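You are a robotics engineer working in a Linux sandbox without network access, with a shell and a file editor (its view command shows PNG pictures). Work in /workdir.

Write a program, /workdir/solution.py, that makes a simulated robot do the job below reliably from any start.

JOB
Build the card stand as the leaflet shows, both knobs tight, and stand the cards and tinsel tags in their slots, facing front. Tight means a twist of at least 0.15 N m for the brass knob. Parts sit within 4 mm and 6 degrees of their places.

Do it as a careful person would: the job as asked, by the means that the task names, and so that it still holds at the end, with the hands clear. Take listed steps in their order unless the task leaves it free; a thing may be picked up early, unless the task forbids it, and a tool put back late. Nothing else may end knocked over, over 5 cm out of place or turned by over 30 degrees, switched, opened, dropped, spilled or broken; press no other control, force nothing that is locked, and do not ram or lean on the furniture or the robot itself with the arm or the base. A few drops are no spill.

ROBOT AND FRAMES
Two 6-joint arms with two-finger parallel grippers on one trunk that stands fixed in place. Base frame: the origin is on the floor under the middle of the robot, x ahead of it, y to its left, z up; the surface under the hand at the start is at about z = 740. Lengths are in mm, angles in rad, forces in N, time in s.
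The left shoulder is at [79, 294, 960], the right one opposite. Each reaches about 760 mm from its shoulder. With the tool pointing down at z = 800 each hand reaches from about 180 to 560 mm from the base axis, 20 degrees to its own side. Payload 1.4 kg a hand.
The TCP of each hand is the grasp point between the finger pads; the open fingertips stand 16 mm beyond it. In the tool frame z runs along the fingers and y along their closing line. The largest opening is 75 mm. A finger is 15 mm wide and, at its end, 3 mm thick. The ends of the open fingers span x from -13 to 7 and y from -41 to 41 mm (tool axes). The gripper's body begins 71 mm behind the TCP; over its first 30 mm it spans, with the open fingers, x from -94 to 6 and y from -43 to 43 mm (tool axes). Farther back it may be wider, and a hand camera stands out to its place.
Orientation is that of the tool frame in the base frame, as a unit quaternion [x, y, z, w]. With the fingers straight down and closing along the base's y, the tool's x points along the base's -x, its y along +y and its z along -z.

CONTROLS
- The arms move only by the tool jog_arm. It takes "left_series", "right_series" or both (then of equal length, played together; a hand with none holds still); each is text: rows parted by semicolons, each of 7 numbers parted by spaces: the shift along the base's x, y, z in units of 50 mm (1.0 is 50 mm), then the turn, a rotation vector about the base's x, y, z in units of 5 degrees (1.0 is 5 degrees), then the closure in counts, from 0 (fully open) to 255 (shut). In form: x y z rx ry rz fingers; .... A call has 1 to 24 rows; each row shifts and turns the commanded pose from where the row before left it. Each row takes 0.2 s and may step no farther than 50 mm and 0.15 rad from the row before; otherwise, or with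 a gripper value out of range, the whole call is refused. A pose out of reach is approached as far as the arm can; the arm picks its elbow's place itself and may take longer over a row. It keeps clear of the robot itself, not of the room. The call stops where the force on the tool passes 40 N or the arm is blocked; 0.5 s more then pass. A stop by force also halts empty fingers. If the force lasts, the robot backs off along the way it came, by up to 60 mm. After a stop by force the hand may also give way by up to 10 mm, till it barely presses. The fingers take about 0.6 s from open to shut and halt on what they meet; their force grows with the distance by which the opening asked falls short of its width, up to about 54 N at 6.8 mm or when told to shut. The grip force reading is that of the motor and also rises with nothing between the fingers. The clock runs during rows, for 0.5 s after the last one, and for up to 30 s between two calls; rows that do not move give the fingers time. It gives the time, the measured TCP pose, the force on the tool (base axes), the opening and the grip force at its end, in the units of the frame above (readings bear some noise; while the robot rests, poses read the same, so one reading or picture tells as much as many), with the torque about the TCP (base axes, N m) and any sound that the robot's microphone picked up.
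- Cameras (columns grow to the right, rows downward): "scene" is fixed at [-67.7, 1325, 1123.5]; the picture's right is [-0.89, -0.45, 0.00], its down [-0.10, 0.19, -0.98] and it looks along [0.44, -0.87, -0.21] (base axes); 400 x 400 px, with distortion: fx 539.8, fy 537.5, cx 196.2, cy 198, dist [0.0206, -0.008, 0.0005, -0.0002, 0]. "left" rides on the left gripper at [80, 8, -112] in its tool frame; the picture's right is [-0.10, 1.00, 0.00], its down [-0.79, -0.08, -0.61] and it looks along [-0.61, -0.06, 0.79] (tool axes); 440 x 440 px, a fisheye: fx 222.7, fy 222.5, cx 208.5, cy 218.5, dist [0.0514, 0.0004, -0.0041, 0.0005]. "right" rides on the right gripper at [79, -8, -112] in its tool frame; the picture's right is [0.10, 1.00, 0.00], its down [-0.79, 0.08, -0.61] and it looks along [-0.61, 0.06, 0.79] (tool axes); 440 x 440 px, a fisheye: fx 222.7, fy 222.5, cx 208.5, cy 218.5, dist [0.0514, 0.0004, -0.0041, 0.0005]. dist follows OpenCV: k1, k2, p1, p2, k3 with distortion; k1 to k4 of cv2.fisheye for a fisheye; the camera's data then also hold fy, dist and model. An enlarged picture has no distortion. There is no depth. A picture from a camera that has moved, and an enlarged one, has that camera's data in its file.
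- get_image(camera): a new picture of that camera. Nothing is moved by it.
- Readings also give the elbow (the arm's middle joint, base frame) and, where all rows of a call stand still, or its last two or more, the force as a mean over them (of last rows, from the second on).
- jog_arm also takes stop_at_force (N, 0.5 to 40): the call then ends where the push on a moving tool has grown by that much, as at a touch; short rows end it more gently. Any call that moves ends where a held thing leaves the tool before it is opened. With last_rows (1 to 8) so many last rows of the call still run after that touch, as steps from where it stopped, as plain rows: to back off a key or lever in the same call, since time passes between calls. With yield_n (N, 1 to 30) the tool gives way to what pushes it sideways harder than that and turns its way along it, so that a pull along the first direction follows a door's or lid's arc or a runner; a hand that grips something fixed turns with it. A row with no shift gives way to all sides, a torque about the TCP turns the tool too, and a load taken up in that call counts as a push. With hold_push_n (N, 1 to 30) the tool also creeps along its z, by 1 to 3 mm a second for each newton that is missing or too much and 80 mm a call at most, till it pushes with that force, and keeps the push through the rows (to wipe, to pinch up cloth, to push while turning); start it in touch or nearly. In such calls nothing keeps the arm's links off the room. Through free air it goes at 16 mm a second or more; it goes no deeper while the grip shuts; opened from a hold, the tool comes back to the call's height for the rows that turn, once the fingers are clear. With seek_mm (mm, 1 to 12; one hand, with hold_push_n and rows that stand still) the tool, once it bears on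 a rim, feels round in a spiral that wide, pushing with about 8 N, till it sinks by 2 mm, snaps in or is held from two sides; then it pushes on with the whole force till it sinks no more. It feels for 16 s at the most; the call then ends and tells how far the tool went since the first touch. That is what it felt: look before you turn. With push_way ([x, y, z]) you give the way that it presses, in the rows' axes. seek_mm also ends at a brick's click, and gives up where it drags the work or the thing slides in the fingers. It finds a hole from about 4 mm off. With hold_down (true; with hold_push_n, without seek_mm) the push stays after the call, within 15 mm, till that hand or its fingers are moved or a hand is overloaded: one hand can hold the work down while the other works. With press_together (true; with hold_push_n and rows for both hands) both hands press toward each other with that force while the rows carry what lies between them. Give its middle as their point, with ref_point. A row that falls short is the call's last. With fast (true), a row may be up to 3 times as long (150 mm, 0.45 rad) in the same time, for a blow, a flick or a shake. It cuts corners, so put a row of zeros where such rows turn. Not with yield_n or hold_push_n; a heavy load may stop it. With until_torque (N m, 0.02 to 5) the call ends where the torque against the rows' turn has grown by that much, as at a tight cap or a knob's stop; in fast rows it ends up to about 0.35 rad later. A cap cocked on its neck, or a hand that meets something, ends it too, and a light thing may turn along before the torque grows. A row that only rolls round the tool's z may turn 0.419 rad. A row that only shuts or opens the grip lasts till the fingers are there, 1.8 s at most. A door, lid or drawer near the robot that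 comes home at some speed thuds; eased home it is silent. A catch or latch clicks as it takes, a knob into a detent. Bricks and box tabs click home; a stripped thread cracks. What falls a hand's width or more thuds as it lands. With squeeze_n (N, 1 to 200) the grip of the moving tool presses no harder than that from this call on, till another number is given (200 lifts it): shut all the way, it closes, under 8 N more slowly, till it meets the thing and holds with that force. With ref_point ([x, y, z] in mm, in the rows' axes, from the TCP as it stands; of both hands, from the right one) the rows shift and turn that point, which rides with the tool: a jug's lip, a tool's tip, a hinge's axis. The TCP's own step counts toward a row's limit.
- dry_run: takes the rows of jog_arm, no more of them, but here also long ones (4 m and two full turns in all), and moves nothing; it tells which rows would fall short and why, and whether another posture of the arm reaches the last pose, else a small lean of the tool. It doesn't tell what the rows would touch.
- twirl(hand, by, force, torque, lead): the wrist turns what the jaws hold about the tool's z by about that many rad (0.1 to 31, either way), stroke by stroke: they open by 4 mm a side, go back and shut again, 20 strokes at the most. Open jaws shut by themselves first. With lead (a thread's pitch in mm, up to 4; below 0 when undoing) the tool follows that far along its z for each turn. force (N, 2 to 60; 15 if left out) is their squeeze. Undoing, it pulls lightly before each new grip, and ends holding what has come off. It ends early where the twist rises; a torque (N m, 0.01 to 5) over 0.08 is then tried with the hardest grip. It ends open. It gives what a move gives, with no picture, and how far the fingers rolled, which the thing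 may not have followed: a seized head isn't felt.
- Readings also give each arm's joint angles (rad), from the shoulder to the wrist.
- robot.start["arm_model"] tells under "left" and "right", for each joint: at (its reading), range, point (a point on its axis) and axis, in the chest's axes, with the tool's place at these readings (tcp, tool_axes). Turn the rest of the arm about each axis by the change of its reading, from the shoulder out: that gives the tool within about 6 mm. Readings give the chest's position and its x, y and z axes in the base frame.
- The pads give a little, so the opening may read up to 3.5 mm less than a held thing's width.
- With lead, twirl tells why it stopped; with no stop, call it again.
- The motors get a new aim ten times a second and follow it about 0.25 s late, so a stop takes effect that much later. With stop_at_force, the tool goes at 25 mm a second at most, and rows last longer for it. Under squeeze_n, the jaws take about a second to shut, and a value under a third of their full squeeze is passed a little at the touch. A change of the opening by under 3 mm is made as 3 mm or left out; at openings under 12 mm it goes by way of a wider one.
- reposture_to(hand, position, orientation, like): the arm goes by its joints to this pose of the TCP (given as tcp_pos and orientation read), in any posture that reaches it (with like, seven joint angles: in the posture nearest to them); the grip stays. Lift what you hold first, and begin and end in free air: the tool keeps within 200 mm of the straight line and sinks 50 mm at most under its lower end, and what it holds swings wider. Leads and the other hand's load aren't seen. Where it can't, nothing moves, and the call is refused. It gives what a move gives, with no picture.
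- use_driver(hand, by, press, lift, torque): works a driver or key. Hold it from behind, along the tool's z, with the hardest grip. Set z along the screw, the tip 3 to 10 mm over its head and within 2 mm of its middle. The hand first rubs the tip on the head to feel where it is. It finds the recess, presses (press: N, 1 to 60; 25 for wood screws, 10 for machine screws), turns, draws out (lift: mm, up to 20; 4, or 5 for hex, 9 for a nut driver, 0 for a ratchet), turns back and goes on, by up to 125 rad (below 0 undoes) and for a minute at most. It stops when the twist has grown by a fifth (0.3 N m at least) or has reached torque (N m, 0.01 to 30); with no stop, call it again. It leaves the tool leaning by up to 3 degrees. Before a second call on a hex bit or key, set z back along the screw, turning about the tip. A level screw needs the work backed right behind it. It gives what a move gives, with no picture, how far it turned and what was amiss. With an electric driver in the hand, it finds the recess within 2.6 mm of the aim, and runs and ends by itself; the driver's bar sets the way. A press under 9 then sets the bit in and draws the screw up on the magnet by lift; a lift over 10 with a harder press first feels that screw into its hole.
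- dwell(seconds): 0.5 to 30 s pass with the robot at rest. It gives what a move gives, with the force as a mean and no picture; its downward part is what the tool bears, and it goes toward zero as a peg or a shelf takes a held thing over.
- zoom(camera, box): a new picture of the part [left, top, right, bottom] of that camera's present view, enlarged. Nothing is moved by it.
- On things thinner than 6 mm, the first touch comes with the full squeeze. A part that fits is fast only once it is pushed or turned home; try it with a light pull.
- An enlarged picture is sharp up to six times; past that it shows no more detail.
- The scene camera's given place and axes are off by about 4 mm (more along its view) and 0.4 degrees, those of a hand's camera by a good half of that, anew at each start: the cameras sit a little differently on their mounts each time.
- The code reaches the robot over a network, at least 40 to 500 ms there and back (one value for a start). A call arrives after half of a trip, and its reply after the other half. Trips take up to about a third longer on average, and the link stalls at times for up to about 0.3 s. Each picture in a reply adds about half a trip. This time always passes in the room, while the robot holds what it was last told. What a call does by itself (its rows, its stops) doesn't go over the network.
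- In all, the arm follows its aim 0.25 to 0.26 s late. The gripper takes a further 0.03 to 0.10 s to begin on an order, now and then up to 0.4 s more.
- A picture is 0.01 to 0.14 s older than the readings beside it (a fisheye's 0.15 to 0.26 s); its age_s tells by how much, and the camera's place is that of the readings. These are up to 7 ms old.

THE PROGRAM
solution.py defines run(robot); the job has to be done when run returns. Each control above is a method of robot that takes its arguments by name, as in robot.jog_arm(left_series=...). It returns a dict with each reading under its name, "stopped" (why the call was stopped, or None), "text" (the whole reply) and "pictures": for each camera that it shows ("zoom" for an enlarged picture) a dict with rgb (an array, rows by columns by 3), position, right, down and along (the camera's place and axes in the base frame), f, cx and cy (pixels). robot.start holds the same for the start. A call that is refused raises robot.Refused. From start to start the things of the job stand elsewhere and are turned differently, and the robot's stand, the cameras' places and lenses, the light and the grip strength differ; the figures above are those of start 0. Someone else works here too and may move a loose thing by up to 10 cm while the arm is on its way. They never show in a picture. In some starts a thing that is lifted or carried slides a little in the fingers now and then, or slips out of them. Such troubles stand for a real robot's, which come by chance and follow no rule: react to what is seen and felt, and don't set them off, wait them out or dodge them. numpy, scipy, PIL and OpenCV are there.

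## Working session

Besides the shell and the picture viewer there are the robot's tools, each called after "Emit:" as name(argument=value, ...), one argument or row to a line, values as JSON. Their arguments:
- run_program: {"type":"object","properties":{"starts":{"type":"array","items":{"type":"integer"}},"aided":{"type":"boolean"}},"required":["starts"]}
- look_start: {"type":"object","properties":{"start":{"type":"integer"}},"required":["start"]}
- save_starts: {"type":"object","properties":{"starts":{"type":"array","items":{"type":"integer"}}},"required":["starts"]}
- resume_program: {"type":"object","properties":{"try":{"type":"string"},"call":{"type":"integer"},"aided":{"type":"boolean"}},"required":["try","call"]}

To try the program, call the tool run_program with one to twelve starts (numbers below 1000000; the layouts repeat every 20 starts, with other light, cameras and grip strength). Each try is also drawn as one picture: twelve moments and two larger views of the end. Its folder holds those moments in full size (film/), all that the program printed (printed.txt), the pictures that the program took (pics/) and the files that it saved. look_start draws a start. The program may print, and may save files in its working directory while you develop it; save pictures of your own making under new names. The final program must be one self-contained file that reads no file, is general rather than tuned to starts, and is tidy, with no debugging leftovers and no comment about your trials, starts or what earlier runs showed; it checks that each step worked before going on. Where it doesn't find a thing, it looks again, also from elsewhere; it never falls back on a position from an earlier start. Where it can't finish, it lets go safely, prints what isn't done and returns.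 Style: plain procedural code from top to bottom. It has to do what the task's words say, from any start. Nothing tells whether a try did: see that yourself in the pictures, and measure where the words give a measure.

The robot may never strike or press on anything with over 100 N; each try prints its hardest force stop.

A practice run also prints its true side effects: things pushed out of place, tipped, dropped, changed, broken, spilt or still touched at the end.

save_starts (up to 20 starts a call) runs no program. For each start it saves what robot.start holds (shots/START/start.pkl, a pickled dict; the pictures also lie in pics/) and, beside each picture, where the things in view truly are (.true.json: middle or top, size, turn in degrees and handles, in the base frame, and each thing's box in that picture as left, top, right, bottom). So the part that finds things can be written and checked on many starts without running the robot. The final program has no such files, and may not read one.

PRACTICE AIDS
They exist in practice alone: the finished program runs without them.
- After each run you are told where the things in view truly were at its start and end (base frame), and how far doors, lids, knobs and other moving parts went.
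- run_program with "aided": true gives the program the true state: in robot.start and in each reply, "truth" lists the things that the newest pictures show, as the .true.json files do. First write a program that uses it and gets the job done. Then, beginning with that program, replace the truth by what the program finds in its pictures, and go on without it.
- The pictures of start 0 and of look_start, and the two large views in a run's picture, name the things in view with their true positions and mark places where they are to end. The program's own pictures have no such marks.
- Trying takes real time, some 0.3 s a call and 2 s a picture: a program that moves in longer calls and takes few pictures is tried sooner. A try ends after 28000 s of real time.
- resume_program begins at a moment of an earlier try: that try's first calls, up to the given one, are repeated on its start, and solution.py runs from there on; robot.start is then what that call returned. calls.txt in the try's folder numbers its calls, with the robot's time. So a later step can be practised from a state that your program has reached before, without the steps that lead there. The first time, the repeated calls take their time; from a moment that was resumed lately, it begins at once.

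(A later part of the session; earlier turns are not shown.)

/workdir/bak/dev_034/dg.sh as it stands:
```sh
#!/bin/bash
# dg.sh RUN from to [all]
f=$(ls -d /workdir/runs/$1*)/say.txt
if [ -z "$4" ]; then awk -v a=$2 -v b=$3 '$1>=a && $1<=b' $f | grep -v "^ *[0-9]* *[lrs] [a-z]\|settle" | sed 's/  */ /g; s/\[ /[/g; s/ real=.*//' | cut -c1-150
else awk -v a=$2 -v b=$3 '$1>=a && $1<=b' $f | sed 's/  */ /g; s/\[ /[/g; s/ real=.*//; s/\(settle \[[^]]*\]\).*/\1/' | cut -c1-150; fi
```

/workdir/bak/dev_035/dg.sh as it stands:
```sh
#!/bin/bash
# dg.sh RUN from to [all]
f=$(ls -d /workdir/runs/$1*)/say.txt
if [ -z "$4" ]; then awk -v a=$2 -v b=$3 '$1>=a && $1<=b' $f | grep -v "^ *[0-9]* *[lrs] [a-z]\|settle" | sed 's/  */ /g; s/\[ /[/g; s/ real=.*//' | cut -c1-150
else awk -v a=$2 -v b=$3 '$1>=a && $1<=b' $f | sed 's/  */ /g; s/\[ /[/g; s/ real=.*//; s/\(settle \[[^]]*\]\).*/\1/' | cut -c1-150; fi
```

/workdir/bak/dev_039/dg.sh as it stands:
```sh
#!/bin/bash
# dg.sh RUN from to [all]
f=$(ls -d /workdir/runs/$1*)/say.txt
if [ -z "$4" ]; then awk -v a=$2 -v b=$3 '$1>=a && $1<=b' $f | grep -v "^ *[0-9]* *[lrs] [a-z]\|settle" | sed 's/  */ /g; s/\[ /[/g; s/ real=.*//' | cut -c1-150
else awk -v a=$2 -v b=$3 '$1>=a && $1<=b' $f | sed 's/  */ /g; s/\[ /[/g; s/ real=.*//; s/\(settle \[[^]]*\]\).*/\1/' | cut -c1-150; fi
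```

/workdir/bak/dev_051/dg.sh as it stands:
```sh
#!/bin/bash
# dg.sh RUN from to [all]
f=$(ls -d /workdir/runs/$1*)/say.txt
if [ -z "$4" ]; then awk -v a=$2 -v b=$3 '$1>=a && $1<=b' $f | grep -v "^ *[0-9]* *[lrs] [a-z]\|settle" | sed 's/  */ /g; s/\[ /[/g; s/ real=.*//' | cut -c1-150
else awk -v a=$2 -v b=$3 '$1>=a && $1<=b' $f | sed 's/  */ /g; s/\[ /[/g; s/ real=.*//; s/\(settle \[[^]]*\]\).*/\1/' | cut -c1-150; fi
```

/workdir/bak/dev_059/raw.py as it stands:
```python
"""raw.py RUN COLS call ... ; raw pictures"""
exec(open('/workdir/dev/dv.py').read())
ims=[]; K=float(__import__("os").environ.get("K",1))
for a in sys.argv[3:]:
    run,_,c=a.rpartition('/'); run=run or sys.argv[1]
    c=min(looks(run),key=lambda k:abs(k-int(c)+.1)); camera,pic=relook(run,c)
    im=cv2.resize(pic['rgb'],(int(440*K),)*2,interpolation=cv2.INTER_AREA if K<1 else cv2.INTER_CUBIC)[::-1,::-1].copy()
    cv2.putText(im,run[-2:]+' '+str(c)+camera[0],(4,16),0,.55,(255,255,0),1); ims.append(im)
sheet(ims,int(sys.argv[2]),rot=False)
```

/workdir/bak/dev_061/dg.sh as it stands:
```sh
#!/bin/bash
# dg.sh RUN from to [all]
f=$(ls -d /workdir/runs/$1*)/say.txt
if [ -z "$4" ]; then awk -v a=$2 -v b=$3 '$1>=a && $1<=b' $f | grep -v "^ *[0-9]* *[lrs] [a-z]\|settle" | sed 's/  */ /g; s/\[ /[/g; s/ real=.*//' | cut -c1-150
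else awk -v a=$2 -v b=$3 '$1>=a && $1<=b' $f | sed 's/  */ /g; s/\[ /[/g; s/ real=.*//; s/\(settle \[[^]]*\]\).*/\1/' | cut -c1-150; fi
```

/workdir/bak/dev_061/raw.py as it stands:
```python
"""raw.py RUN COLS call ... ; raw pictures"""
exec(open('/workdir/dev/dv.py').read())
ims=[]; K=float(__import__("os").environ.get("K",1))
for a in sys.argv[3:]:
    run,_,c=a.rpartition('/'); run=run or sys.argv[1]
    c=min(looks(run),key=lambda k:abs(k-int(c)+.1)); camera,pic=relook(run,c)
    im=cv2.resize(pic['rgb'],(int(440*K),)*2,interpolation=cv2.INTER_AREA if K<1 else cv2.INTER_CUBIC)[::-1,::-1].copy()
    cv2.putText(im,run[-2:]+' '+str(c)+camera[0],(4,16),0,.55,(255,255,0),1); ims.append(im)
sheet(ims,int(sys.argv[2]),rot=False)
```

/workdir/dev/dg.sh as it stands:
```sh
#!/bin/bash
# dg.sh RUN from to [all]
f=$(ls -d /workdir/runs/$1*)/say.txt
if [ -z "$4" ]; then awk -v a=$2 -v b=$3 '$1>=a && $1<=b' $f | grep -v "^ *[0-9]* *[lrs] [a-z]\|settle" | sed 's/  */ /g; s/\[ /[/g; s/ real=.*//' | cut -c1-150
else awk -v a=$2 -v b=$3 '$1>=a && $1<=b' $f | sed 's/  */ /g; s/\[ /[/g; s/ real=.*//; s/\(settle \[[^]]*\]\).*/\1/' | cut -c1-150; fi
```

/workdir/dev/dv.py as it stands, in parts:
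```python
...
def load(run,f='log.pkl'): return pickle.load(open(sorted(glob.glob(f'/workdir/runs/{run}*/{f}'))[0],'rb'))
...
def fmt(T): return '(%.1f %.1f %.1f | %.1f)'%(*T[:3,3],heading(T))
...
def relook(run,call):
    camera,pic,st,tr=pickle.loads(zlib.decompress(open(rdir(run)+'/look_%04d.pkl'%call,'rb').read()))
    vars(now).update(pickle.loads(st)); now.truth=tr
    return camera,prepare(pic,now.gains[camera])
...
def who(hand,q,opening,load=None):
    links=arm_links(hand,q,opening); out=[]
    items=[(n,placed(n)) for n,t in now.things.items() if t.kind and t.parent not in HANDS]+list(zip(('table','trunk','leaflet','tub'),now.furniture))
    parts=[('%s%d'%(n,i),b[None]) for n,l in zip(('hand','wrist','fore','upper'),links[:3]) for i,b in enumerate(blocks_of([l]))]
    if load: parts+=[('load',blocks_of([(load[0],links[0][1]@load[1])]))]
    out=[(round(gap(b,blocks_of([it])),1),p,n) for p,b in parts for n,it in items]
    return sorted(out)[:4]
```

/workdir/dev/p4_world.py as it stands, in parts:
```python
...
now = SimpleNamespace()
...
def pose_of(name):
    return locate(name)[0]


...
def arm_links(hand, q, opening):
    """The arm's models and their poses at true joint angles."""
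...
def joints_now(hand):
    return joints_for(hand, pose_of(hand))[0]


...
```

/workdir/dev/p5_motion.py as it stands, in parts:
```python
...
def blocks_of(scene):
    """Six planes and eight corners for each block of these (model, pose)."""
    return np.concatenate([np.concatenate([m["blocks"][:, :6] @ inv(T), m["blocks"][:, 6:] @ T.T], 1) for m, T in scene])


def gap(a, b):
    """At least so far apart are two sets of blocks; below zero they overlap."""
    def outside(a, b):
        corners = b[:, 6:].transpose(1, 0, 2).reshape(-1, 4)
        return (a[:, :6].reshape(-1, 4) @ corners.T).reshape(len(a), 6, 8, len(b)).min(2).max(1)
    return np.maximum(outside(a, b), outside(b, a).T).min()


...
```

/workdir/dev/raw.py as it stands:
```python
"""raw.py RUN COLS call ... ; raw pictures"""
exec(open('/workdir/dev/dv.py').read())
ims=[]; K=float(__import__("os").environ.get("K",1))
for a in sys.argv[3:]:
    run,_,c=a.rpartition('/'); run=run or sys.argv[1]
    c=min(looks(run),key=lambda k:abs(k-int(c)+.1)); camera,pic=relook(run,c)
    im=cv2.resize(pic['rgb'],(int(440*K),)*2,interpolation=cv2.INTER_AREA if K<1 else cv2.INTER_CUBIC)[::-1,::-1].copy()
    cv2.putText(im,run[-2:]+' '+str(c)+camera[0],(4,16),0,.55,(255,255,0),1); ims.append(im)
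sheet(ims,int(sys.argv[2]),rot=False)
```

Emit:
run_program(
  starts=[156,157,158,159,160,161,162,163,164,165,166,167],
)

```text
start 156: the program ran to its end; ended at 2371 s after 1076 calls; force stops 0; side effects: none; picture: runs/061_start156/film.png
truly, at the start (base frame, mm): stand base middle [478.0, 71.0, 768.0], turned -86.0 degrees; stepped side middle [298.0, -334.0, 804.0], turned -91.0 degrees; stepped side middle [378.0, -335.0, 804.0], turned -91.0 degrees; red rail middle [419.0, 350.0, 770.0], turned -1.0 degrees; green rail middle [393.0, 490.0, 764.0], turned -12.0 degrees; blue rail middle [418.0, 298.0, 770.0], turned -1.0 degrees; post middle [250.0, 80.0, 753.0], turned 90.0 degrees; post middle [294.0, 81.0, 753.0], turned 90.0 degrees; top bar middle [419.0, 402.0, 767.0], turned -1.0 degrees; tinsel tag middle [321.0, -211.0, 795.0], turned -91.0 degrees; tinsel tag middle [363.0, -212.0, 795.0], turned -91.0 degrees; tinsel tag middle [449.0, -213.0, 795.0], turned -91.0 degrees; tinsel tag middle [535.0, -215.0, 795.0], turned -91.0 degrees; tinsel tag middle [277.0, -210.0, 795.0], turned -91.0 degrees; tinsel tag middle [407.0, -213.0, 795.0], turned -91.0 degrees; tinsel tag middle [492.0, -214.0, 795.0], turned -91.0 degrees
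truly, at the end (base frame, mm): stand base middle [452.0, 71.0, 768.0], turned -89.0 degrees; stepped side middle [432.0, 188.0, 806.0], turned 2.0 degrees; stepped side middle [437.0, -48.0, 806.0], turned 2.0 degrees; red rail middle [394.0, 69.0, 787.0], turned -89.0 degrees; green rail middle [434.0, 70.0, 825.0], turned -89.0 degrees; blue rail middle [474.0, 71.0, 863.0], turned -89.0 degrees; post middle [514.0, 220.0, 865.0], turned -89.0 degrees; post middle [522.0, -76.0, 865.0], turned -90.0 degrees; top bar middle [519.0, 72.0, 946.0], turned -89.0 degrees; tinsel tag middle [385.0, 187.0, 835.0], turned -89.0 degrees; tinsel tag middle [387.0, 109.0, 835.0], turned -89.0 degrees; tinsel tag middle [388.0, 30.0, 835.0], turned -89.0 degrees; tinsel tag middle [390.0, -49.0, 835.0], turned -89.0 degrees; tinsel tag middle [426.0, 148.0, 873.0], turned -89.0 degrees; tinsel tag middle [428.0, 69.0, 873.0], turned -89.0 degrees; tinsel tag middle [430.0, -9.0, 873.0], turned -89.0 degrees
The stand is built and all cards and tags are in.

start 157: the program ran to its end; ended at 2292 s after 1121 calls; force stops 0; side effects: none; picture: runs/061_start157/film.png
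truly, at the start (base frame, mm): stand base middle [519.0, -41.0, 768.0], turned -103.0 degrees; stepped side middle [343.0, -437.0, 804.0], turned -90.0 degrees; stepped side middle [423.0, -436.0, 804.0], turned -90.0 degrees; red rail middle [478.0, 249.0, 770.0], turned 0.0 degrees; green rail middle [478.0, 353.0, 770.0], turned 0.0 degrees; blue rail middle [478.0, 197.0, 770.0], turned 0.0 degrees; post middle [305.0, -4.0, 753.0], turned 92.0 degrees; post middle [349.0, -2.0, 753.0], turned 92.0 degrees; top bar middle [478.0, 301.0, 767.0], turned 0.0 degrees; tinsel tag middle [363.0, -314.0, 795.0], turned -90.0 degrees; tinsel tag middle [406.0, -313.0, 795.0], turned -90.0 degrees; tinsel tag middle [492.0, -313.0, 795.0], turned -90.0 degrees; tinsel tag middle [578.0, -312.0, 795.0], turned -90.0 degrees; tinsel tag middle [320.0, -314.0, 795.0], turned -90.0 degrees; tinsel tag middle [449.0, -313.0, 795.0], turned -90.0 degrees; tinsel tag middle [535.0, -313.0, 795.0], turned -90.0 degrees
truly, at the end (base frame, mm): stand base middle [473.0, -44.0, 768.0], turned -90.0 degrees; stepped side middle [456.0, 74.0, 806.0], turned 0.0 degrees; stepped side middle [454.0, -162.0, 806.0], turned 0.0 degrees; red rail middle [415.0, -44.0, 787.0], turned -90.0 degrees; green rail middle [455.0, -44.0, 825.0], turned -90.0 degrees; blue rail middle [495.0, -44.0, 863.0], turned -90.0 degrees; post middle [540.0, 103.0, 865.0], turned -91.0 degrees; post middle [538.0, -192.0, 865.0], turned -2.0 degrees; top bar middle [539.0, -45.0, 946.0], turned -91.0 degrees; tinsel tag middle [409.0, 75.0, 835.0], turned -90.0 degrees; tinsel tag middle [409.0, -4.0, 835.0], turned -90.0 degrees; tinsel tag middle [408.0, -84.0, 835.0], turned -90.0 degrees;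 tinsel tag middle [408.0, -162.0, 835.0], turned -90.0 degrees; tinsel tag middle [449.0, 35.0, 873.0], turned -90.0 degrees; tinsel tag middle [449.0, -44.0, 873.0], turned -90.0 degrees; tinsel tag middle [448.0, -123.0, 873.0], turned -90.0 degrees
The stand is built and all cards and tags are in.

start 158: the program ran to its end; ended at 2699 s after 1192 calls; force stops 0; side effects: none; picture: runs/061_start158/film.png
truly, at the start (base frame, mm): stand base middle [437.0, 104.0, 768.0], turned -88.0 degrees; stepped side middle [238.0, -275.0, 804.0], turned -94.0 degrees; stepped side middle [318.0, -279.0, 804.0], turned -94.0 degrees; red rail middle [375.0, 400.0, 770.0], turned 3.0 degrees; green rail middle [369.0, 503.0, 770.0], turned 3.0 degrees; blue rail middle [377.0, 348.0, 770.0], turned 3.0 degrees; post middle [222.0, 133.0, 753.0], turned 90.0 degrees; post middle [266.0, 133.0, 753.0], turned 90.0 degrees; top bar middle [372.0, 451.0, 767.0], turned 3.0 degrees; tinsel tag middle [267.0, -153.0, 795.0], turned -94.0 degrees; tinsel tag middle [310.0, -156.0, 795.0], turned -94.0 degrees; tinsel tag middle [396.0, -162.0, 795.0], turned -94.0 degrees; tinsel tag middle [482.0, -168.0, 795.0], turned -94.0 degrees; tinsel tag middle [224.0, -150.0, 795.0], turned -94.0 degrees; tinsel tag middle [353.0, -159.0, 795.0], turned -94.0 degrees; tinsel tag middle [439.0, -165.0, 795.0], turned -94.0 degrees
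truly, at the end (base frame, mm): stand base middle [437.0, 104.0, 768.0], turned -88.0 degrees; stepped side middle [415.0, 221.0, 806.0], turned 3.0 degrees; stepped side middle [424.0, -15.0, 806.0], turned 3.0 degrees; red rail middle [379.0, 101.0, 787.0], turned -88.0 degrees; green rail middle [419.0, 103.0, 825.0], turned -88.0 degrees; blue rail middle [459.0, 105.0, 863.0], turned -88.0 degrees; post middle [497.0, 254.0, 865.0], turned 92.0 degrees; post middle [510.0, -40.0, 865.0], turned -88.0 degrees; top bar middle [504.0, 107.0, 946.0], turned 93.0 degrees; tinsel tag middle [368.0, 219.0, 835.0], turned -88.0 degrees; tinsel tag middle [371.0, 141.0, 835.0], turned -88.0 degrees; tinsel tag middle [375.0, 61.0, 835.0], turned -88.0 degrees; tinsel tag middle [378.0, -17.0, 835.0], turned -88.0 degrees; tinsel tag middle [410.0, 181.0, 873.0], turned -88.0 degrees; tinsel tag middle [413.0, 103.0, 873.0], turned -88.0 degrees; tinsel tag middle [416.0, 24.0, 873.0], turned -88.0 degrees
red rail: the slots of the red rail face another way
red rail: the slots of the red rail face another way
red rail: the red rail does not go in
red rail: the slots of the red rail face another way
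red rail: the slots of the red rail face another way
The stand is built and all cards and tags are in.

start 159: the program ran to its end; ended at 2157 s after 990 calls; force stops 0; side effects: none; picture: runs/061_start159/film.png
truly, at the start (base frame, mm): stand base middle [407.0, -17.0, 768.0], turned -95.0 degrees; stepped side middle [260.0, -392.0, 804.0], turned -88.0 degrees; stepped side middle [340.0, -389.0, 804.0], turned -88.0 degrees; red rail middle [378.0, 288.0, 770.0], turned -9.0 degrees; green rail middle [405.0, 471.0, 764.0], turned -156.0 degrees; blue rail middle [370.0, 237.0, 770.0], turned -9.0 degrees; post middle [200.0, 34.0, 753.0], turned 87.0 degrees; post middle [243.0, 32.0, 753.0], turned 87.0 degrees; top bar middle [386.0, 340.0, 767.0], turned -9.0 degrees; tinsel tag middle [276.0, -268.0, 795.0], turned -88.0 degrees; tinsel tag middle [319.0, -267.0, 795.0], turned -88.0 degrees; tinsel tag middle [405.0, -263.0, 795.0], turned -88.0 degrees; tinsel tag middle [491.0, -260.0, 795.0], turned -88.0 degrees; tinsel tag middle [233.0, -270.0, 795.0], turned -88.0 degrees; tinsel tag middle [362.0, -265.0, 795.0], turned -88.0 degrees; tinsel tag middle [448.0, -261.0, 795.0], turned -88.0 degrees
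truly, at the end (base frame, mm): stand base middle [407.0, -17.0, 768.0], turned -95.0 degrees; stepped side middle [398.0, 103.0, 806.0], turned -5.0 degrees; stepped side middle [379.0, -133.0, 806.0], turned -5.0 degrees; red rail middle [349.0, -11.0, 787.0], turned -95.0 degrees; green rail middle [388.0, -15.0, 825.0], turned 85.0 degrees; blue rail middle [428.0, -18.0, 863.0], turned -95.0 degrees; post middle [484.0, 125.0, 865.0], turned -95.0 degrees; post middle [461.0, -169.0, 865.0], turned -7.0 degrees; top bar middle [473.0, -22.0, 946.0], turned -95.0 degrees; tinsel tag middle [276.0, -269.0, 795.0], turned -88.0 degrees; tinsel tag middle [320.0, -267.0, 795.0], turned -88.0 degrees; tinsel tag middle [405.0, -266.0, 795.0], turned -88.0 degrees; tinsel tag middle [491.0, -262.0, 795.0], turned -88.0 degrees; tinsel tag middle [232.0, -306.0, 765.0], turned -88.0 degrees; tinsel tag middle [362.0, -268.0, 795.0], turned -88.0 degrees; tinsel tag middle [448.0, -264.0, 795.0], turned -88.0 degrees
knob 1: a pose is out of reach
knob 1: a pose is out of reach
knob 1: a pose is out of reach
tag 0: the tag 0 does not come free
tag 0: the tag 0 is not where it was
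tag 0: no grip on the tag 0
tag 0: the left hand did not shut on what it should
tag 0: the tag 0 is not where it was
tag 0: the left hand did not shut on what it should
tag 0: the tag 0 is not where it was
tag 0: the right hand did not shut on what it should
tag 0: no grip on the tag 0
tag 0: no grip on the tag 0
Not done: tag 0, tag 3, tag 5, tag 1, tag 2, tag 4, tag 6

start 160: the program ran to its end; ended at 2257 s after 1070 calls; force stops 0; side effects: none; picture: runs/061_start160/film.png
truly, at the start (base frame, mm): stand base middle [522.0, 12.0, 768.0], turned -99.0 degrees; stepped side middle [323.0, -377.0, 804.0], turned -93.0 degrees; stepped side middle [403.0, -381.0, 804.0], turned -93.0 degrees; red rail middle [465.0, 295.0, 770.0], turned -1.0 degrees; green rail middle [444.0, 491.0, 759.0], turned 40.0 degrees; blue rail middle [346.0, 83.0, 773.0], turned -101.0 degrees; post middle [298.0, 29.0, 753.0], turned 170.0 degrees; post middle [342.0, 28.0, 753.0], turned -176.0 degrees; top bar middle [466.0, 347.0, 767.0], turned -1.0 degrees; tinsel tag middle [350.0, -255.0, 795.0], turned -93.0 degrees; tinsel tag middle [393.0, -258.0, 795.0], turned -93.0 degrees; tinsel tag middle [479.0, -263.0, 795.0], turned -93.0 degrees; tinsel tag middle [565.0, -267.0, 795.0], turned -93.0 degrees; tinsel tag middle [307.0, -253.0, 795.0], turned -93.0 degrees; tinsel tag middle [436.0, -260.0, 795.0], turned -93.0 degrees; tinsel tag middle [522.0, -265.0, 795.0], turned -93.0 degrees
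truly, at the end (base frame, mm): stand base middle [465.0, 12.0, 768.0], turned -91.0 degrees; stepped side middle [449.0, 131.0, 806.0], turned -1.0 degrees; stepped side middle [444.0, -105.0, 806.0], turned -1.0 degrees; red rail middle [406.0, 14.0, 787.0], turned -91.0 degrees; green rail middle [447.0, 12.0, 825.0], turned -91.0 degrees; blue rail middle [487.0, 12.0, 863.0], turned -91.0 degrees; post middle [533.0, 159.0, 865.0], turned -93.0 degrees; post middle [528.0, -137.0, 865.0], turned -3.0 degrees; top bar middle [531.0, 10.0, 946.0], turned -91.0 degrees; tinsel tag middle [402.0, 132.0, 835.0], turned -91.0 degrees; tinsel tag middle [401.0, 54.0, 835.0], turned -91.0 degrees; tinsel tag middle [399.0, -25.0, 835.0], turned -91.0 degrees; tinsel tag middle [398.0, -105.0, 835.0], turned -91.0 degrees; tinsel tag middle [442.0, 91.0, 873.0], turned -91.0 degrees; tinsel tag middle [440.0, 12.0, 873.0], turned -91.0 degrees; tinsel tag middle [439.0, -66.0, 873.0], turned -91.0 degrees
side 0: stopped in row 4 (right hand): the held thing left the tool; the commanded pose is now the measured one
green rail: stopped in row 5 (left hand): the held thing left the tool; the commanded pose is now the measured one
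The stand is built and all cards and tags are in.

start 161: the program ran to its end; ended at 2844 s after 1219 calls; force stops 0; side effects: none; picture: runs/061_start161/film.png
truly, at the start (base frame, mm): stand base middle [553.0, -62.0, 768.0], turned -93.0 degrees; stepped side middle [394.0, -438.0, 804.0], turned -91.0 degrees; stepped side middle [474.0, -439.0, 804.0], turned -91.0 degrees; red rail middle [503.0, 249.0, 770.0], turned -1.0 degrees; green rail middle [546.0, 427.0, 753.0], turned -16.0 degrees; blue rail middle [538.0, 132.0, 751.0], turned -4.0 degrees; post middle [341.0, 10.0, 753.0], turned 89.0 degrees; post middle [385.0, 9.0, 753.0], turned 89.0 degrees; top bar middle [504.0, 301.0, 767.0], turned -1.0 degrees; tinsel tag middle [416.0, -315.0, 795.0], turned -91.0 degrees; tinsel tag middle [459.0, -316.0, 795.0], turned -91.0 degrees; tinsel tag middle [545.0, -318.0, 795.0], turned -91.0 degrees; tinsel tag middle [631.0, -319.0, 795.0], turned -91.0 degrees; tinsel tag middle [373.0, -315.0, 795.0], turned -91.0 degrees; tinsel tag middle [502.0, -317.0, 795.0], turned -91.0 degrees; tinsel tag middle [588.0, -318.0, 795.0], turned -91.0 degrees
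truly, at the end (base frame, mm): stand base middle [484.0, -61.0, 768.0], turned -89.0 degrees; stepped side middle [463.0, 57.0, 806.0], turned 1.0 degrees; stepped side middle [468.0, -179.0, 806.0], turned 1.0 degrees; red rail middle [426.0, -63.0, 787.0], turned -89.0 degrees; green rail middle [465.0, -62.0, 825.0], turned -89.0 degrees; blue rail middle [505.0, -60.0, 863.0], turned 91.0 degrees; post middle [547.0, 88.0, 865.0], turned -89.0 degrees; post middle [553.0, -208.0, 865.0], turned -1.0 degrees; top bar middle [550.0, -61.0, 946.0], turned -89.0 degrees; tinsel tag middle [417.0, 57.0, 835.0], turned -89.0 degrees; tinsel tag middle [418.0, -22.0, 835.0], turned -89.0 degrees; tinsel tag middle [420.0, -103.0, 835.0], turned -89.0 degrees; tinsel tag middle [422.0, -182.0, 835.0], turned -89.0 degrees; tinsel tag middle [457.0, 17.0, 873.0], turned -89.0 degrees; tinsel tag middle [459.0, -62.0, 873.0], turned -89.0 degrees; tinsel tag middle [461.0, -141.0, 873.0], turned -89.0 degrees
bar: the bar does not go in
winter card: the winter card does not sit right
rack: the rack does not slide
The stand is built and all cards and tags are in.

start 162: the program ran to its end; ended at 2236 s after 1079 calls; force stops 0; side effects: none; picture: runs/061_start162/film.png
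truly, at the start (base frame, mm): stand base middle [552.0, -75.0, 768.0], turned -93.0 degrees; stepped side middle [393.0, -438.0, 804.0], turned -90.0 degrees; stepped side middle [473.0, -438.0, 804.0], turned -90.0 degrees; red rail middle [520.0, 253.0, 770.0], turned 11.0 degrees; green rail middle [492.0, 442.0, 759.0], turned 159.0 degrees; blue rail middle [530.0, 202.0, 770.0], turned 11.0 degrees; post middle [357.0, 4.0, 753.0], turned 95.0 degrees; post middle [401.0, 8.0, 753.0], turned 95.0 degrees; top bar middle [510.0, 304.0, 767.0], turned 11.0 degrees; tinsel tag middle [414.0, -315.0, 795.0], turned -90.0 degrees; tinsel tag middle [456.0, -315.0, 795.0], turned -90.0 degrees; tinsel tag middle [542.0, -315.0, 795.0], turned -90.0 degrees; tinsel tag middle [628.0, -315.0, 795.0], turned -90.0 degrees; tinsel tag middle [370.0, -315.0, 795.0], turned -90.0 degrees; tinsel tag middle [500.0, -315.0, 795.0], turned -90.0 degrees; tinsel tag middle [585.0, -315.0, 795.0], turned -90.0 degrees
truly, at the end (base frame, mm): stand base middle [493.0, -74.0, 768.0], turned -89.0 degrees; stepped side middle [473.0, 44.0, 806.0], turned 1.0 degrees; stepped side middle [476.0, -192.0, 806.0], turned 1.0 degrees; red rail middle [435.0, -75.0, 787.0], turned -89.0 degrees; green rail middle [475.0, -75.0, 825.0], turned 91.0 degrees; blue rail middle [515.0, -73.0, 863.0], turned -89.0 degrees; post middle [561.0, -221.0, 865.0], turned 179.0 degrees; post middle [556.0, 75.0, 865.0], turned -90.0 degrees; top bar middle [559.0, -74.0, 946.0], turned -89.0 degrees; tinsel tag middle [427.0, 43.0, 835.0], turned -89.0 degrees; tinsel tag middle [428.0, -36.0, 835.0], turned -89.0 degrees; tinsel tag middle [429.0, -115.0, 835.0], turned -89.0 degrees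; tinsel tag middle [430.0, -193.0, 835.0], turned -89.0 degrees; tinsel tag middle [467.0, 4.0, 873.0], turned -89.0 degrees; tinsel tag middle [468.0, -75.0, 873.0], turned -89.0 degrees; tinsel tag middle [470.0, -153.0, 873.0], turned -89.0 degrees
side 0: the base does not slide
post 1: no grip on the post 1
The stand is built and all cards and tags are in.

start 163: the program ran to its end; ended at 3258 s after 1401 calls; force stops 0; side effects: none; picture: runs/061_start163/film.png
truly, at the start (base frame, mm): stand base middle [578.0, 101.0, 768.0], turned -81.0 degrees; stepped side middle [393.0, -288.0, 804.0], turned -90.0 degrees; stepped side middle [473.0, -288.0, 804.0], turned -90.0 degrees; red rail middle [533.0, 398.0, 770.0], turned 2.0 degrees; green rail middle [529.0, 502.0, 770.0], turned 2.0 degrees; blue rail middle [570.0, 359.0, 770.0], turned 1.0 degrees; post middle [341.0, 133.0, 753.0], turned 88.0 degrees; post middle [385.0, 132.0, 753.0], turned 88.0 degrees; top bar middle [531.0, 450.0, 767.0], turned 2.0 degrees; tinsel tag middle [413.0, -165.0, 795.0], turned -90.0 degrees; tinsel tag middle [456.0, -165.0, 795.0], turned -90.0 degrees; tinsel tag middle [542.0, -165.0, 795.0], turned -90.0 degrees; tinsel tag middle [628.0, -165.0, 795.0], turned -90.0 degrees; tinsel tag middle [370.0, -165.0, 795.0], turned -90.0 degrees; tinsel tag middle [499.0, -165.0, 795.0], turned -90.0 degrees; tinsel tag middle [585.0, -165.0, 795.0], turned -90.0 degrees
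truly, at the end (base frame, mm): stand base middle [490.0, 101.0, 768.0], turned -91.0 degrees; stepped side middle [475.0, 220.0, 806.0], turned -1.0 degrees; stepped side middle [470.0, -16.0, 806.0], turned -1.0 degrees; red rail middle [432.0, 102.0, 787.0], turned -91.0 degrees; green rail middle [472.0, 101.0, 825.0], turned -91.0 degrees; blue rail middle [512.0, 100.0, 863.0], turned -91.0 degrees; post middle [559.0, 248.0, 865.0], turned 178.0 degrees; post middle [553.0, -48.0, 865.0], turned -94.0 degrees; top bar middle [556.0, 99.0, 946.0], turned -92.0 degrees; tinsel tag middle [429.0, 220.0, 835.0], turned -91.0 degrees; tinsel tag middle [427.0, 141.0, 835.0], turned -91.0 degrees; tinsel tag middle [425.0, 64.0, 835.0], turned -91.0 degrees; tinsel tag middle [423.0, -16.0, 835.0], turned -91.0 degrees; tinsel tag middle [467.0, 180.0, 873.0], turned -91.0 degrees; tinsel tag middle [466.0, 101.0, 873.0], turned -91.0 degrees; tinsel tag middle [464.0, 23.0, 873.0], turned -91.0 degrees
knob 1: stopped in row 1 (right hand): the held thing left the tool; the commanded pose is now the measured one
knob 1: the knob 1 does not get tight
rack: the rack does not slide
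The stand is built and all cards and tags are in.

start 164: the program ran to its end; ended at 2299 s after 1110 calls; force stops 0; side effects: none; picture: runs/061_start164/film.png
truly, at the start (base frame, mm): stand base middle [547.0, 47.0, 768.0], turned -88.0 degrees; stepped side middle [347.0, -341.0, 804.0], turned -89.0 degrees; stepped side middle [427.0, -340.0, 804.0], turned -89.0 degrees; red rail middle [456.0, 350.0, 770.0], turned -3.0 degrees; green rail middle [462.0, 454.0, 770.0], turned -3.0 degrees; blue rail middle [453.0, 298.0, 770.0], turned -3.0 degrees; post middle [353.0, 119.0, 753.0], turned 87.0 degrees; post middle [397.0, 117.0, 753.0], turned 87.0 degrees; top bar middle [459.0, 402.0, 767.0], turned -3.0 degrees; tinsel tag middle [364.0, -218.0, 795.0], turned -89.0 degrees; tinsel tag middle [407.0, -217.0, 795.0], turned -89.0 degrees; tinsel tag middle [493.0, -215.0, 795.0], turned -89.0 degrees; tinsel tag middle [579.0, -213.0, 795.0], turned -89.0 degrees; tinsel tag middle [321.0, -219.0, 795.0], turned -89.0 degrees; tinsel tag middle [450.0, -216.0, 795.0], turned -89.0 degrees; tinsel tag middle [536.0, -214.0, 795.0], turned -89.0 degrees
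truly, at the end (base frame, mm): stand base middle [483.0, 48.0, 768.0], turned -91.0 degrees; stepped side middle [468.0, 166.0, 806.0], turned -1.0 degrees; stepped side middle [463.0, -70.0, 806.0], turned -1.0 degrees; red rail middle [426.0, 49.0, 787.0], turned -91.0 degrees; green rail middle [466.0, 48.0, 825.0], turned -91.0 degrees; blue rail middle [506.0, 48.0, 863.0], turned -91.0 degrees; post middle [552.0, 194.0, 865.0], turned -93.0 degrees; post middle [546.0, -101.0, 865.0], turned -3.0 degrees; top bar middle [550.0, 46.0, 946.0], turned -91.0 degrees; tinsel tag middle [422.0, 167.0, 835.0], turned -91.0 degrees; tinsel tag middle [420.0, 88.0, 835.0], turned -91.0 degrees; tinsel tag middle [419.0, 10.0, 835.0], turned -91.0 degrees; tinsel tag middle [417.0, -69.0, 835.0], turned -91.0 degrees; tinsel tag middle [461.0, 128.0, 873.0], turned -91.0 degrees; tinsel tag middle [459.0, 49.0, 873.0], turned -91.0 degrees; tinsel tag middle [458.0, -31.0, 873.0], turned -91.0 degrees
tag 1: the tag 1 does not go in
The stand is built and all cards and tags are in.

start 165: the program ran to its end; ended at 2229 s after 1008 calls; force stops 0; side effects: none; picture: runs/061_start165/film.png
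truly, at the start (base frame, mm): stand base middle [424.0, 97.0, 768.0], turned -89.0 degrees; stepped side middle [232.0, -286.0, 804.0], turned -91.0 degrees; stepped side middle [312.0, -288.0, 804.0], turned -91.0 degrees; red rail middle [364.0, 405.0, 770.0], turned 2.0 degrees; green rail middle [360.0, 509.0, 770.0], turned 2.0 degrees; blue rail middle [366.0, 353.0, 770.0], turned 2.0 degrees; post middle [233.0, 131.0, 753.0], turned 84.0 degrees; post middle [277.0, 126.0, 753.0], turned 84.0 degrees; top bar middle [362.0, 457.0, 767.0], turned 2.0 degrees; tinsel tag middle [254.0, -164.0, 795.0], turned -91.0 degrees; tinsel tag middle [297.0, -164.0, 795.0], turned -91.0 degrees; tinsel tag middle [383.0, -166.0, 795.0], turned -91.0 degrees; tinsel tag middle [469.0, -167.0, 795.0], turned -91.0 degrees; tinsel tag middle [211.0, -163.0, 795.0], turned -91.0 degrees; tinsel tag middle [340.0, -165.0, 795.0], turned -91.0 degrees; tinsel tag middle [426.0, -166.0, 795.0], turned -91.0 degrees
truly, at the end (base frame, mm): stand base middle [424.0, 98.0, 768.0], turned -89.0 degrees; stepped side middle [403.0, 215.0, 806.0], turned 1.0 degrees; stepped side middle [409.0, -21.0, 806.0], turned 1.0 degrees; red rail middle [366.0, 96.0, 787.0], turned -89.0 degrees; green rail middle [406.0, 97.0, 825.0], turned -89.0 degrees; blue rail middle [446.0, 98.0, 863.0], turned -89.0 degrees; post middle [487.0, 247.0, 865.0], turned 1.0 degrees; post middle [494.0, -48.0, 865.0], turned 1.0 degrees; top bar middle [491.0, 100.0, 946.0], turned -89.0 degrees; tinsel tag middle [357.0, 215.0, 835.0], turned -89.0 degrees; tinsel tag middle [359.0, 136.0, 835.0], turned -89.0 degrees; tinsel tag middle [360.0, 57.0, 835.0], turned -89.0 degrees; tinsel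 tag middle [362.0, -23.0, 835.0], turned -89.0 degrees; tinsel tag middle [398.0, 176.0, 873.0], turned -89.0 degrees; tinsel tag middle [400.0, 97.0, 873.0], turned -89.0 degrees; tinsel tag middle [402.0, 18.0, 873.0], turned -89.0 degrees
post 1: stopped in row 7 (left hand): the held thing left the tool; the commanded pose is now the measured one
The stand is built and all cards and tags are in.

start 166: the program ran to its end; ended at 2866 s after 1133 calls; force stops 0; side effects: none; picture: runs/061_start166/film.png
truly, at the start (base frame, mm): stand base middle [545.0, 35.0, 768.0], turned -86.0 degrees; stepped side middle [325.0, -337.0, 804.0], turned -92.0 degrees; stepped side middle [405.0, -340.0, 804.0], turned -92.0 degrees; red rail middle [482.0, 345.0, 770.0], turned 10.0 degrees; green rail middle [489.0, 468.0, 770.0], turned -160.0 degrees; blue rail middle [491.0, 294.0, 770.0], turned 10.0 degrees; post middle [331.0, 113.0, 753.0], turned 78.0 degrees; post middle [374.0, 103.0, 753.0], turned 78.0 degrees; top bar middle [473.0, 397.0, 767.0], turned 10.0 degrees; tinsel tag middle [350.0, -215.0, 795.0], turned -92.0 degrees; tinsel tag middle [393.0, -216.0, 795.0], turned -92.0 degrees; tinsel tag middle [479.0, -219.0, 795.0], turned -92.0 degrees; tinsel tag middle [565.0, -223.0, 795.0], turned -92.0 degrees; tinsel tag middle [307.0, -213.0, 795.0], turned -92.0 degrees; tinsel tag middle [436.0, -218.0, 795.0], turned -92.0 degrees; tinsel tag middle [522.0, -221.0, 795.0], turned -92.0 degrees
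truly, at the end (base frame, mm): stand base middle [486.0, 37.0, 768.0], turned -90.0 degrees; stepped side middle [468.0, 155.0, 806.0], turned 0.0 degrees; stepped side middle [467.0, -81.0, 806.0], turned 0.0 degrees; red rail middle [428.0, 37.0, 787.0], turned -90.0 degrees; green rail middle [468.0, 37.0, 825.0], turned 90.0 degrees; blue rail middle [508.0, 37.0, 863.0], turned -90.0 degrees; post middle [553.0, 185.0, 865.0], turned -91.0 degrees; post middle [551.0, -111.0, 865.0], turned -3.0 degrees; top bar middle [552.0, 36.0, 946.0], turned -91.0 degrees; tinsel tag middle [422.0, 156.0, 835.0], turned -90.0 degrees; tinsel tag middle [422.0, 76.0, 835.0], turned -90.0 degrees; tinsel tag middle [421.0, -2.0, 835.0], turned -90.0 degrees; tinsel tag middle [421.0, -81.0, 835.0], turned -90.0 degrees; tinsel tag middle [464.0, 117.0, 873.0], turned -90.0 degrees; tinsel tag middle [462.0, 38.0, 873.0], turned -90.0 degrees; tinsel tag middle [462.0, -43.0, 873.0], turned -90.0 degrees
rack: the rack does not slide
rack: the rack is not where it was
The stand is built and all cards and tags are in.

start 167: the program ran to its end; ended at 2540 s after 1110 calls; force stops 0; side effects: none; picture: runs/061_start167/film.png
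truly, at the start (base frame, mm): stand base middle [507.0, 15.0, 768.0], turned -98.0 degrees; stepped side middle [356.0, -386.0, 804.0], turned -91.0 degrees; stepped side middle [436.0, -388.0, 804.0], turned -91.0 degrees; red rail middle [461.0, 298.0, 770.0], turned -1.0 degrees; green rail middle [428.0, 415.0, 770.0], turned 2.0 degrees; blue rail middle [460.0, 246.0, 770.0], turned -1.0 degrees; post middle [305.0, 30.0, 753.0], turned 91.0 degrees; post middle [349.0, 31.0, 753.0], turned 91.0 degrees; top bar middle [462.0, 350.0, 767.0], turned -1.0 degrees; tinsel tag middle [378.0, -264.0, 795.0], turned -91.0 degrees; tinsel tag middle [421.0, -264.0, 795.0], turned -91.0 degrees; tinsel tag middle [507.0, -265.0, 795.0], turned -91.0 degrees; tinsel tag middle [593.0, -267.0, 795.0], turned -91.0 degrees; tinsel tag middle [335.0, -263.0, 795.0], turned -91.0 degrees; tinsel tag middle [464.0, -265.0, 795.0], turned -91.0 degrees; tinsel tag middle [550.0, -266.0, 795.0], turned -91.0 degrees
truly, at the end (base frame, mm): stand base middle [470.0, 15.0, 768.0], turned -91.0 degrees; stepped side middle [454.0, 133.0, 806.0], turned -1.0 degrees; stepped side middle [450.0, -103.0, 806.0], turned -1.0 degrees; red rail middle [412.0, 16.0, 787.0], turned -91.0 degrees; green rail middle [452.0, 15.0, 825.0], turned -91.0 degrees; blue rail middle [492.0, 15.0, 863.0], turned -91.0 degrees; post middle [538.0, 162.0, 865.0], turned -91.0 degrees; post middle [534.0, -134.0, 865.0], turned -2.0 degrees; top bar middle [537.0, 13.0, 946.0], turned -91.0 degrees; tinsel tag middle [407.0, 135.0, 835.0], turned -91.0 degrees; tinsel tag middle [406.0, 56.0, 835.0], turned -91.0 degrees; tinsel tag middle [405.0, -23.0, 835.0], turned -91.0 degrees;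 tinsel tag middle [404.0, -103.0, 835.0], turned -91.0 degrees; tinsel tag middle [447.0, 94.0, 873.0], turned -91.0 degrees; tinsel tag middle [446.0, 15.0, 873.0], turned -91.0 degrees; tinsel tag middle [445.0, -64.0, 873.0], turned -91.0 degrees
rack: the rack does not slide
The stand is built and all cards and tags are in.
```

```bash
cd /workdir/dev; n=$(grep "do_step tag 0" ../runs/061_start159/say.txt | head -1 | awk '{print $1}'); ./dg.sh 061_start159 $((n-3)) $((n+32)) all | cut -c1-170
```

```text
 833 l blue rail m0.97 w26.0 c0.83 [0.0 -0.1 -0.0 | -0.0 0.1 -0.0] 
 833 l yellow card m0.96 w30.1 c0.85 [-0.3 -0.3 -2.1 | 0.5 0.7 0.0] 
 833 seated? yellow card [0.0 -1.6 0.2 | 0.2 0.5 0.1] [-0.1 0.4]
 833 == do_step tag 0 t=1784
 835 r rack m0.45 w76.9 c0.69 [1.7 -0.8 3.2 | -0.0 -0.9 0.1] 
 835 r tag 0 m0.74 w16.0 c0.39 [0.9 0.3 0.1 | -0.0 -0.9 -0.2] 
 835 close_on right tag 0 pad [0. -13. 86.] z [0. 0.3 -1. ]
 836 settle [1.0 -0.1 1.9 | -0.1 0.3 0.0]
 837 settle [0.2 -0.9 0.9 | 0.1 0.0 0.1]
 839 glide [-13.2 -1.3 26.8 | -0.4 3.1 0.4] [-60. -60.4] [3.5, -1.4, -10.6]
 840 glide [-2.3 0.3 13.0 | -0.0 0.7 -0.8] [-73.8 -73.9] [-2.0, -0.3, 18.7]
 843 TROUBLE tag 0 the tag 0 does not come free
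 843 refind base
 845 r base m0.89 w210.5 c0.42 [-1.8 0.9 -0.7 | -0.1 -0.0 -0.1] 
 845 refind tag 0
 847 r base m0.00 w 0.0 c0.50 [0.0 0.0 0.0 | 0.0 0.0 0.0] BAD
 847 r rack m0.56 w192.4 c0.58 [-20.5 -0.8 0.0 | -0.2 0.1 -0.0] 
 847 r rack m0.55 w192.8 c0.65 [-1.2 -0.0 0.1 | 0.0 0.1 0.1] 
 847 r tag 0 m0.16 w39.3 c0.02 [-0.6 2.4 1.5 | 1.0 0.8 0.3] BAD
 850 r base m0.85 w69.4 c0.43 [-0.2 -0.3 -0.4 | -0.1 0.0 0.1] 
 850 r rack m0.67 w192.9 c0.60 [-0.4 1.6 -0.3 | -0.1 0.8 0.6] 
 850 r tag 0 m0.20 w25.1 c0.01 [0.4 -0.7 -0.5 | -0.1 -0.6 -0.0] BAD
 853 l base m0.96 w89.6 c0.50 [0.2 -1.8 0.2 | -0.2 -0.0 0.1] 
 853 l rack m0.83 w101.6 c0.63 [-2.1 -0.4 0.5 | 0.1 -0.4 0.3] 
 853 l tag 0 m0.52 w 7.1 c0.52 [1.5 -0.8 -3.5 | -0.0 5.2 -0.3] 
 853 == do_step tag 0 t=1831
 856 r rack m0.52 w82.6 c0.55 [1.0 -0.3 2.9 | 0.8 -0.8 0.2] 
 856 r tag 0 m0.08 w16.4 c0.37 [-0.1 -0.6 -0.9 | 0.6 -0.2 -0.2] BAD
 856 TROUBLE tag 0 the tag 0 is not where it was
 856 refind base
 858 r base m0.87 w218.6 c0.54 [-0.2 0.2 -0.6 | 0.0 0.3 -0.2] 
 858 refind tag 0
 860 r base m0.00 w 0.0 c0.50 [0.0 0.0 0.0 | 0.0 0.0 0.0] BAD
 860 r rack m0.45 w129.6 c0.58 [1.8 3.5 -1.7 | 0.1 -0.8 -0.8] 
 860 r rack m0.45 w129.6 c0.63 [0.1 0.1 -0.2 | -0.0 -0.1 -0.1] 
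 860 r tag 0 m0.12 w26.7 c0.02 [0.7 1.5 2.5 | -2.3 1.0 0.2] BAD
 862 r base m0.79 w75.6 c0.51 [0.5 0.6 1.7 | -0.1 -0.3 0.1] 
 862 r rack m0.67 w153.5 c0.75 [1.2 -1.8 0.4 | -0.8 1.3 0.5] 
 862 r tag 0 m0.09 w21.2 c0.02 [-0.3 -0.5 -1.5 | -0.8 -0.5 0.2] BAD
 865 l base m0.88 w99.7 c0.50 [-0.3 -1.9 -0.1 | -0.1 0.1 -0.1] 
 865 l rack m0.79 w95.8 c0.70 [-3.3 -2.3 0.2 | 0.5 -0.0 0.4] 
 865 l tag 0 m0.18 w 6.9 c0.33 [0.0 -0.0 -0.1 | 0.0 -0.1 -0.3] BAD
 865 == do_step tag 0 t=1864
 865 refind tag 0
```

```bash
cd /workdir/dev; python3 - <<'E'
from dv import *
log=load('061_start159')
for c,name,kw,r in log:
    if 834<=c<=843 and name=='jog_arm':
        print(c,len(kw['right_series'].split(';')) if 'right_series' in kw else 'L',r['right_contact_force'],r['right_wrist_torque'],r['right_width'],np.delete(r['right_joint angles'],2),r['right_tcp_pos'], r['stopped'], 'OOR' if 'out of reach' in r['text'] else '', r['text'].split('sound')[-1][:80] if 'sound' in r['text'] else '')
camera,pic=relook('061_start159',835)
print(fmt(pose_of('rack')),fmt(pose_of('tag 0')))
for c,name,kw,r in log:
    if c in (837,839):
        now.reply=r
        q=joints_now('right'); print(q, who('right',q,4), pose_of('right')[:3].round(2))
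        links=arm_links('right',q,4); print('self',gap(blocks_of(links[:1]),blocks_of(links[-1:])))
E
python3 raw.py 061_start159 3 835 845 847 850 853 856
```

```text
834 10 [1.4, 1.0, 0.4] [-0.03, 0.08, -0.02] 22.4 [ 0.04 -0.44  2.55  0.99  1.32 -1.6 ] [218.8, -294.5, 877.8] None  
836 10 [-0.7, -0.1, 0.1] [-0.03, 0.04, 0.01] 22.4 [ 0.04 -0.49  2.57  0.98  1.31 -1.6 ] [219.6, -294.8, 880.9] None  
837 14 [0.8, 0.3, 0.7] [-0.03, 0.0, 0.03] 22.4 [ 0.11 -0.4   2.7   0.74  1.32 -1.53] [220.6, -283.5, 838.8] None  
838 1 [-0.5, -1.3, 2.3] [-0.01, 0.1, -0.02] 1.6 [ 0.11 -0.4   2.7   0.74  1.32 -1.52] [221.7, -283.4, 838.9] None  
839 12 [3.5, -1.4, -10.6] [0.05, 0.52, 0.17] 1.6 [ 0.11 -0.46  2.62  0.94  1.32 -1.53] [208.8, -284.9, 865.3] None  
840 12 [-2.0, -0.3, 18.7] [-0.3, 0.34, -0.01] 1.6 [ 0.12 -0.43  2.66  0.82  1.32 -1.51] [219.4, -283.1, 851.8] None  
841 1 [0.5, 0.1, 2.9] [-0.07, -0.01, 0.0] 1.6 [ 0.12 -0.43  2.66  0.82  1.32 -1.5 ] [219.5, -282.9, 852.9] None  
842 1 [0.8, -0.2, 0.3] [-0.03, 0.0, 0.03] 14.6 [ 0.12 -0.43  2.66  0.82  1.32 -1.5 ] [219.4, -282.9, 852.8] None  
843 5 [0.0, 0.5, -0.8] [-0.06, -0.01, -0.01] 14.6 [ 0.04 -0.5   2.54  1.04  1.32 -1.58] [213.2, -295.0, 888.0] None  
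(243.2 -390.5 736.7 | 2.3) (220.6 -268.3 742.0 | 2.3)
[ 0.11 -0.4   2.71  0.77  1.32 -1.5 ] [(np.float64(-0.8), 'hand4', 'tag 0'), (np.float64(2.1), 'hand7', 'tag 0'), (np.float64(9.3), 'hand8', 'tag 0'), (np.float64(9.5), 'hand5', 'tag 0')] [[   0.05   -1.      0.04  216.37]
 [  -0.97   -0.04    0.26 -283.12]
 [  -0.26   -0.05   -0.97  837.86]]
self 22.459443457092817
[ 0.11 -0.46  2.62  0.97  1.31 -1.51] [(np.float64(7.0), 'hand4', 'tag 0'), (np.float64(13.8), 'hand7', 'tag 0'), (np.float64(27.4), 'hand8', 'trunk'), (np.float64(29.2), 'hand7', 'trunk')] [[   0.05   -1.     -0.01  204.62]
 [  -0.97   -0.05    0.25 -284.3 ]
 [  -0.25   -0.     -0.97  864.69]]
self 14.820386294235703
```

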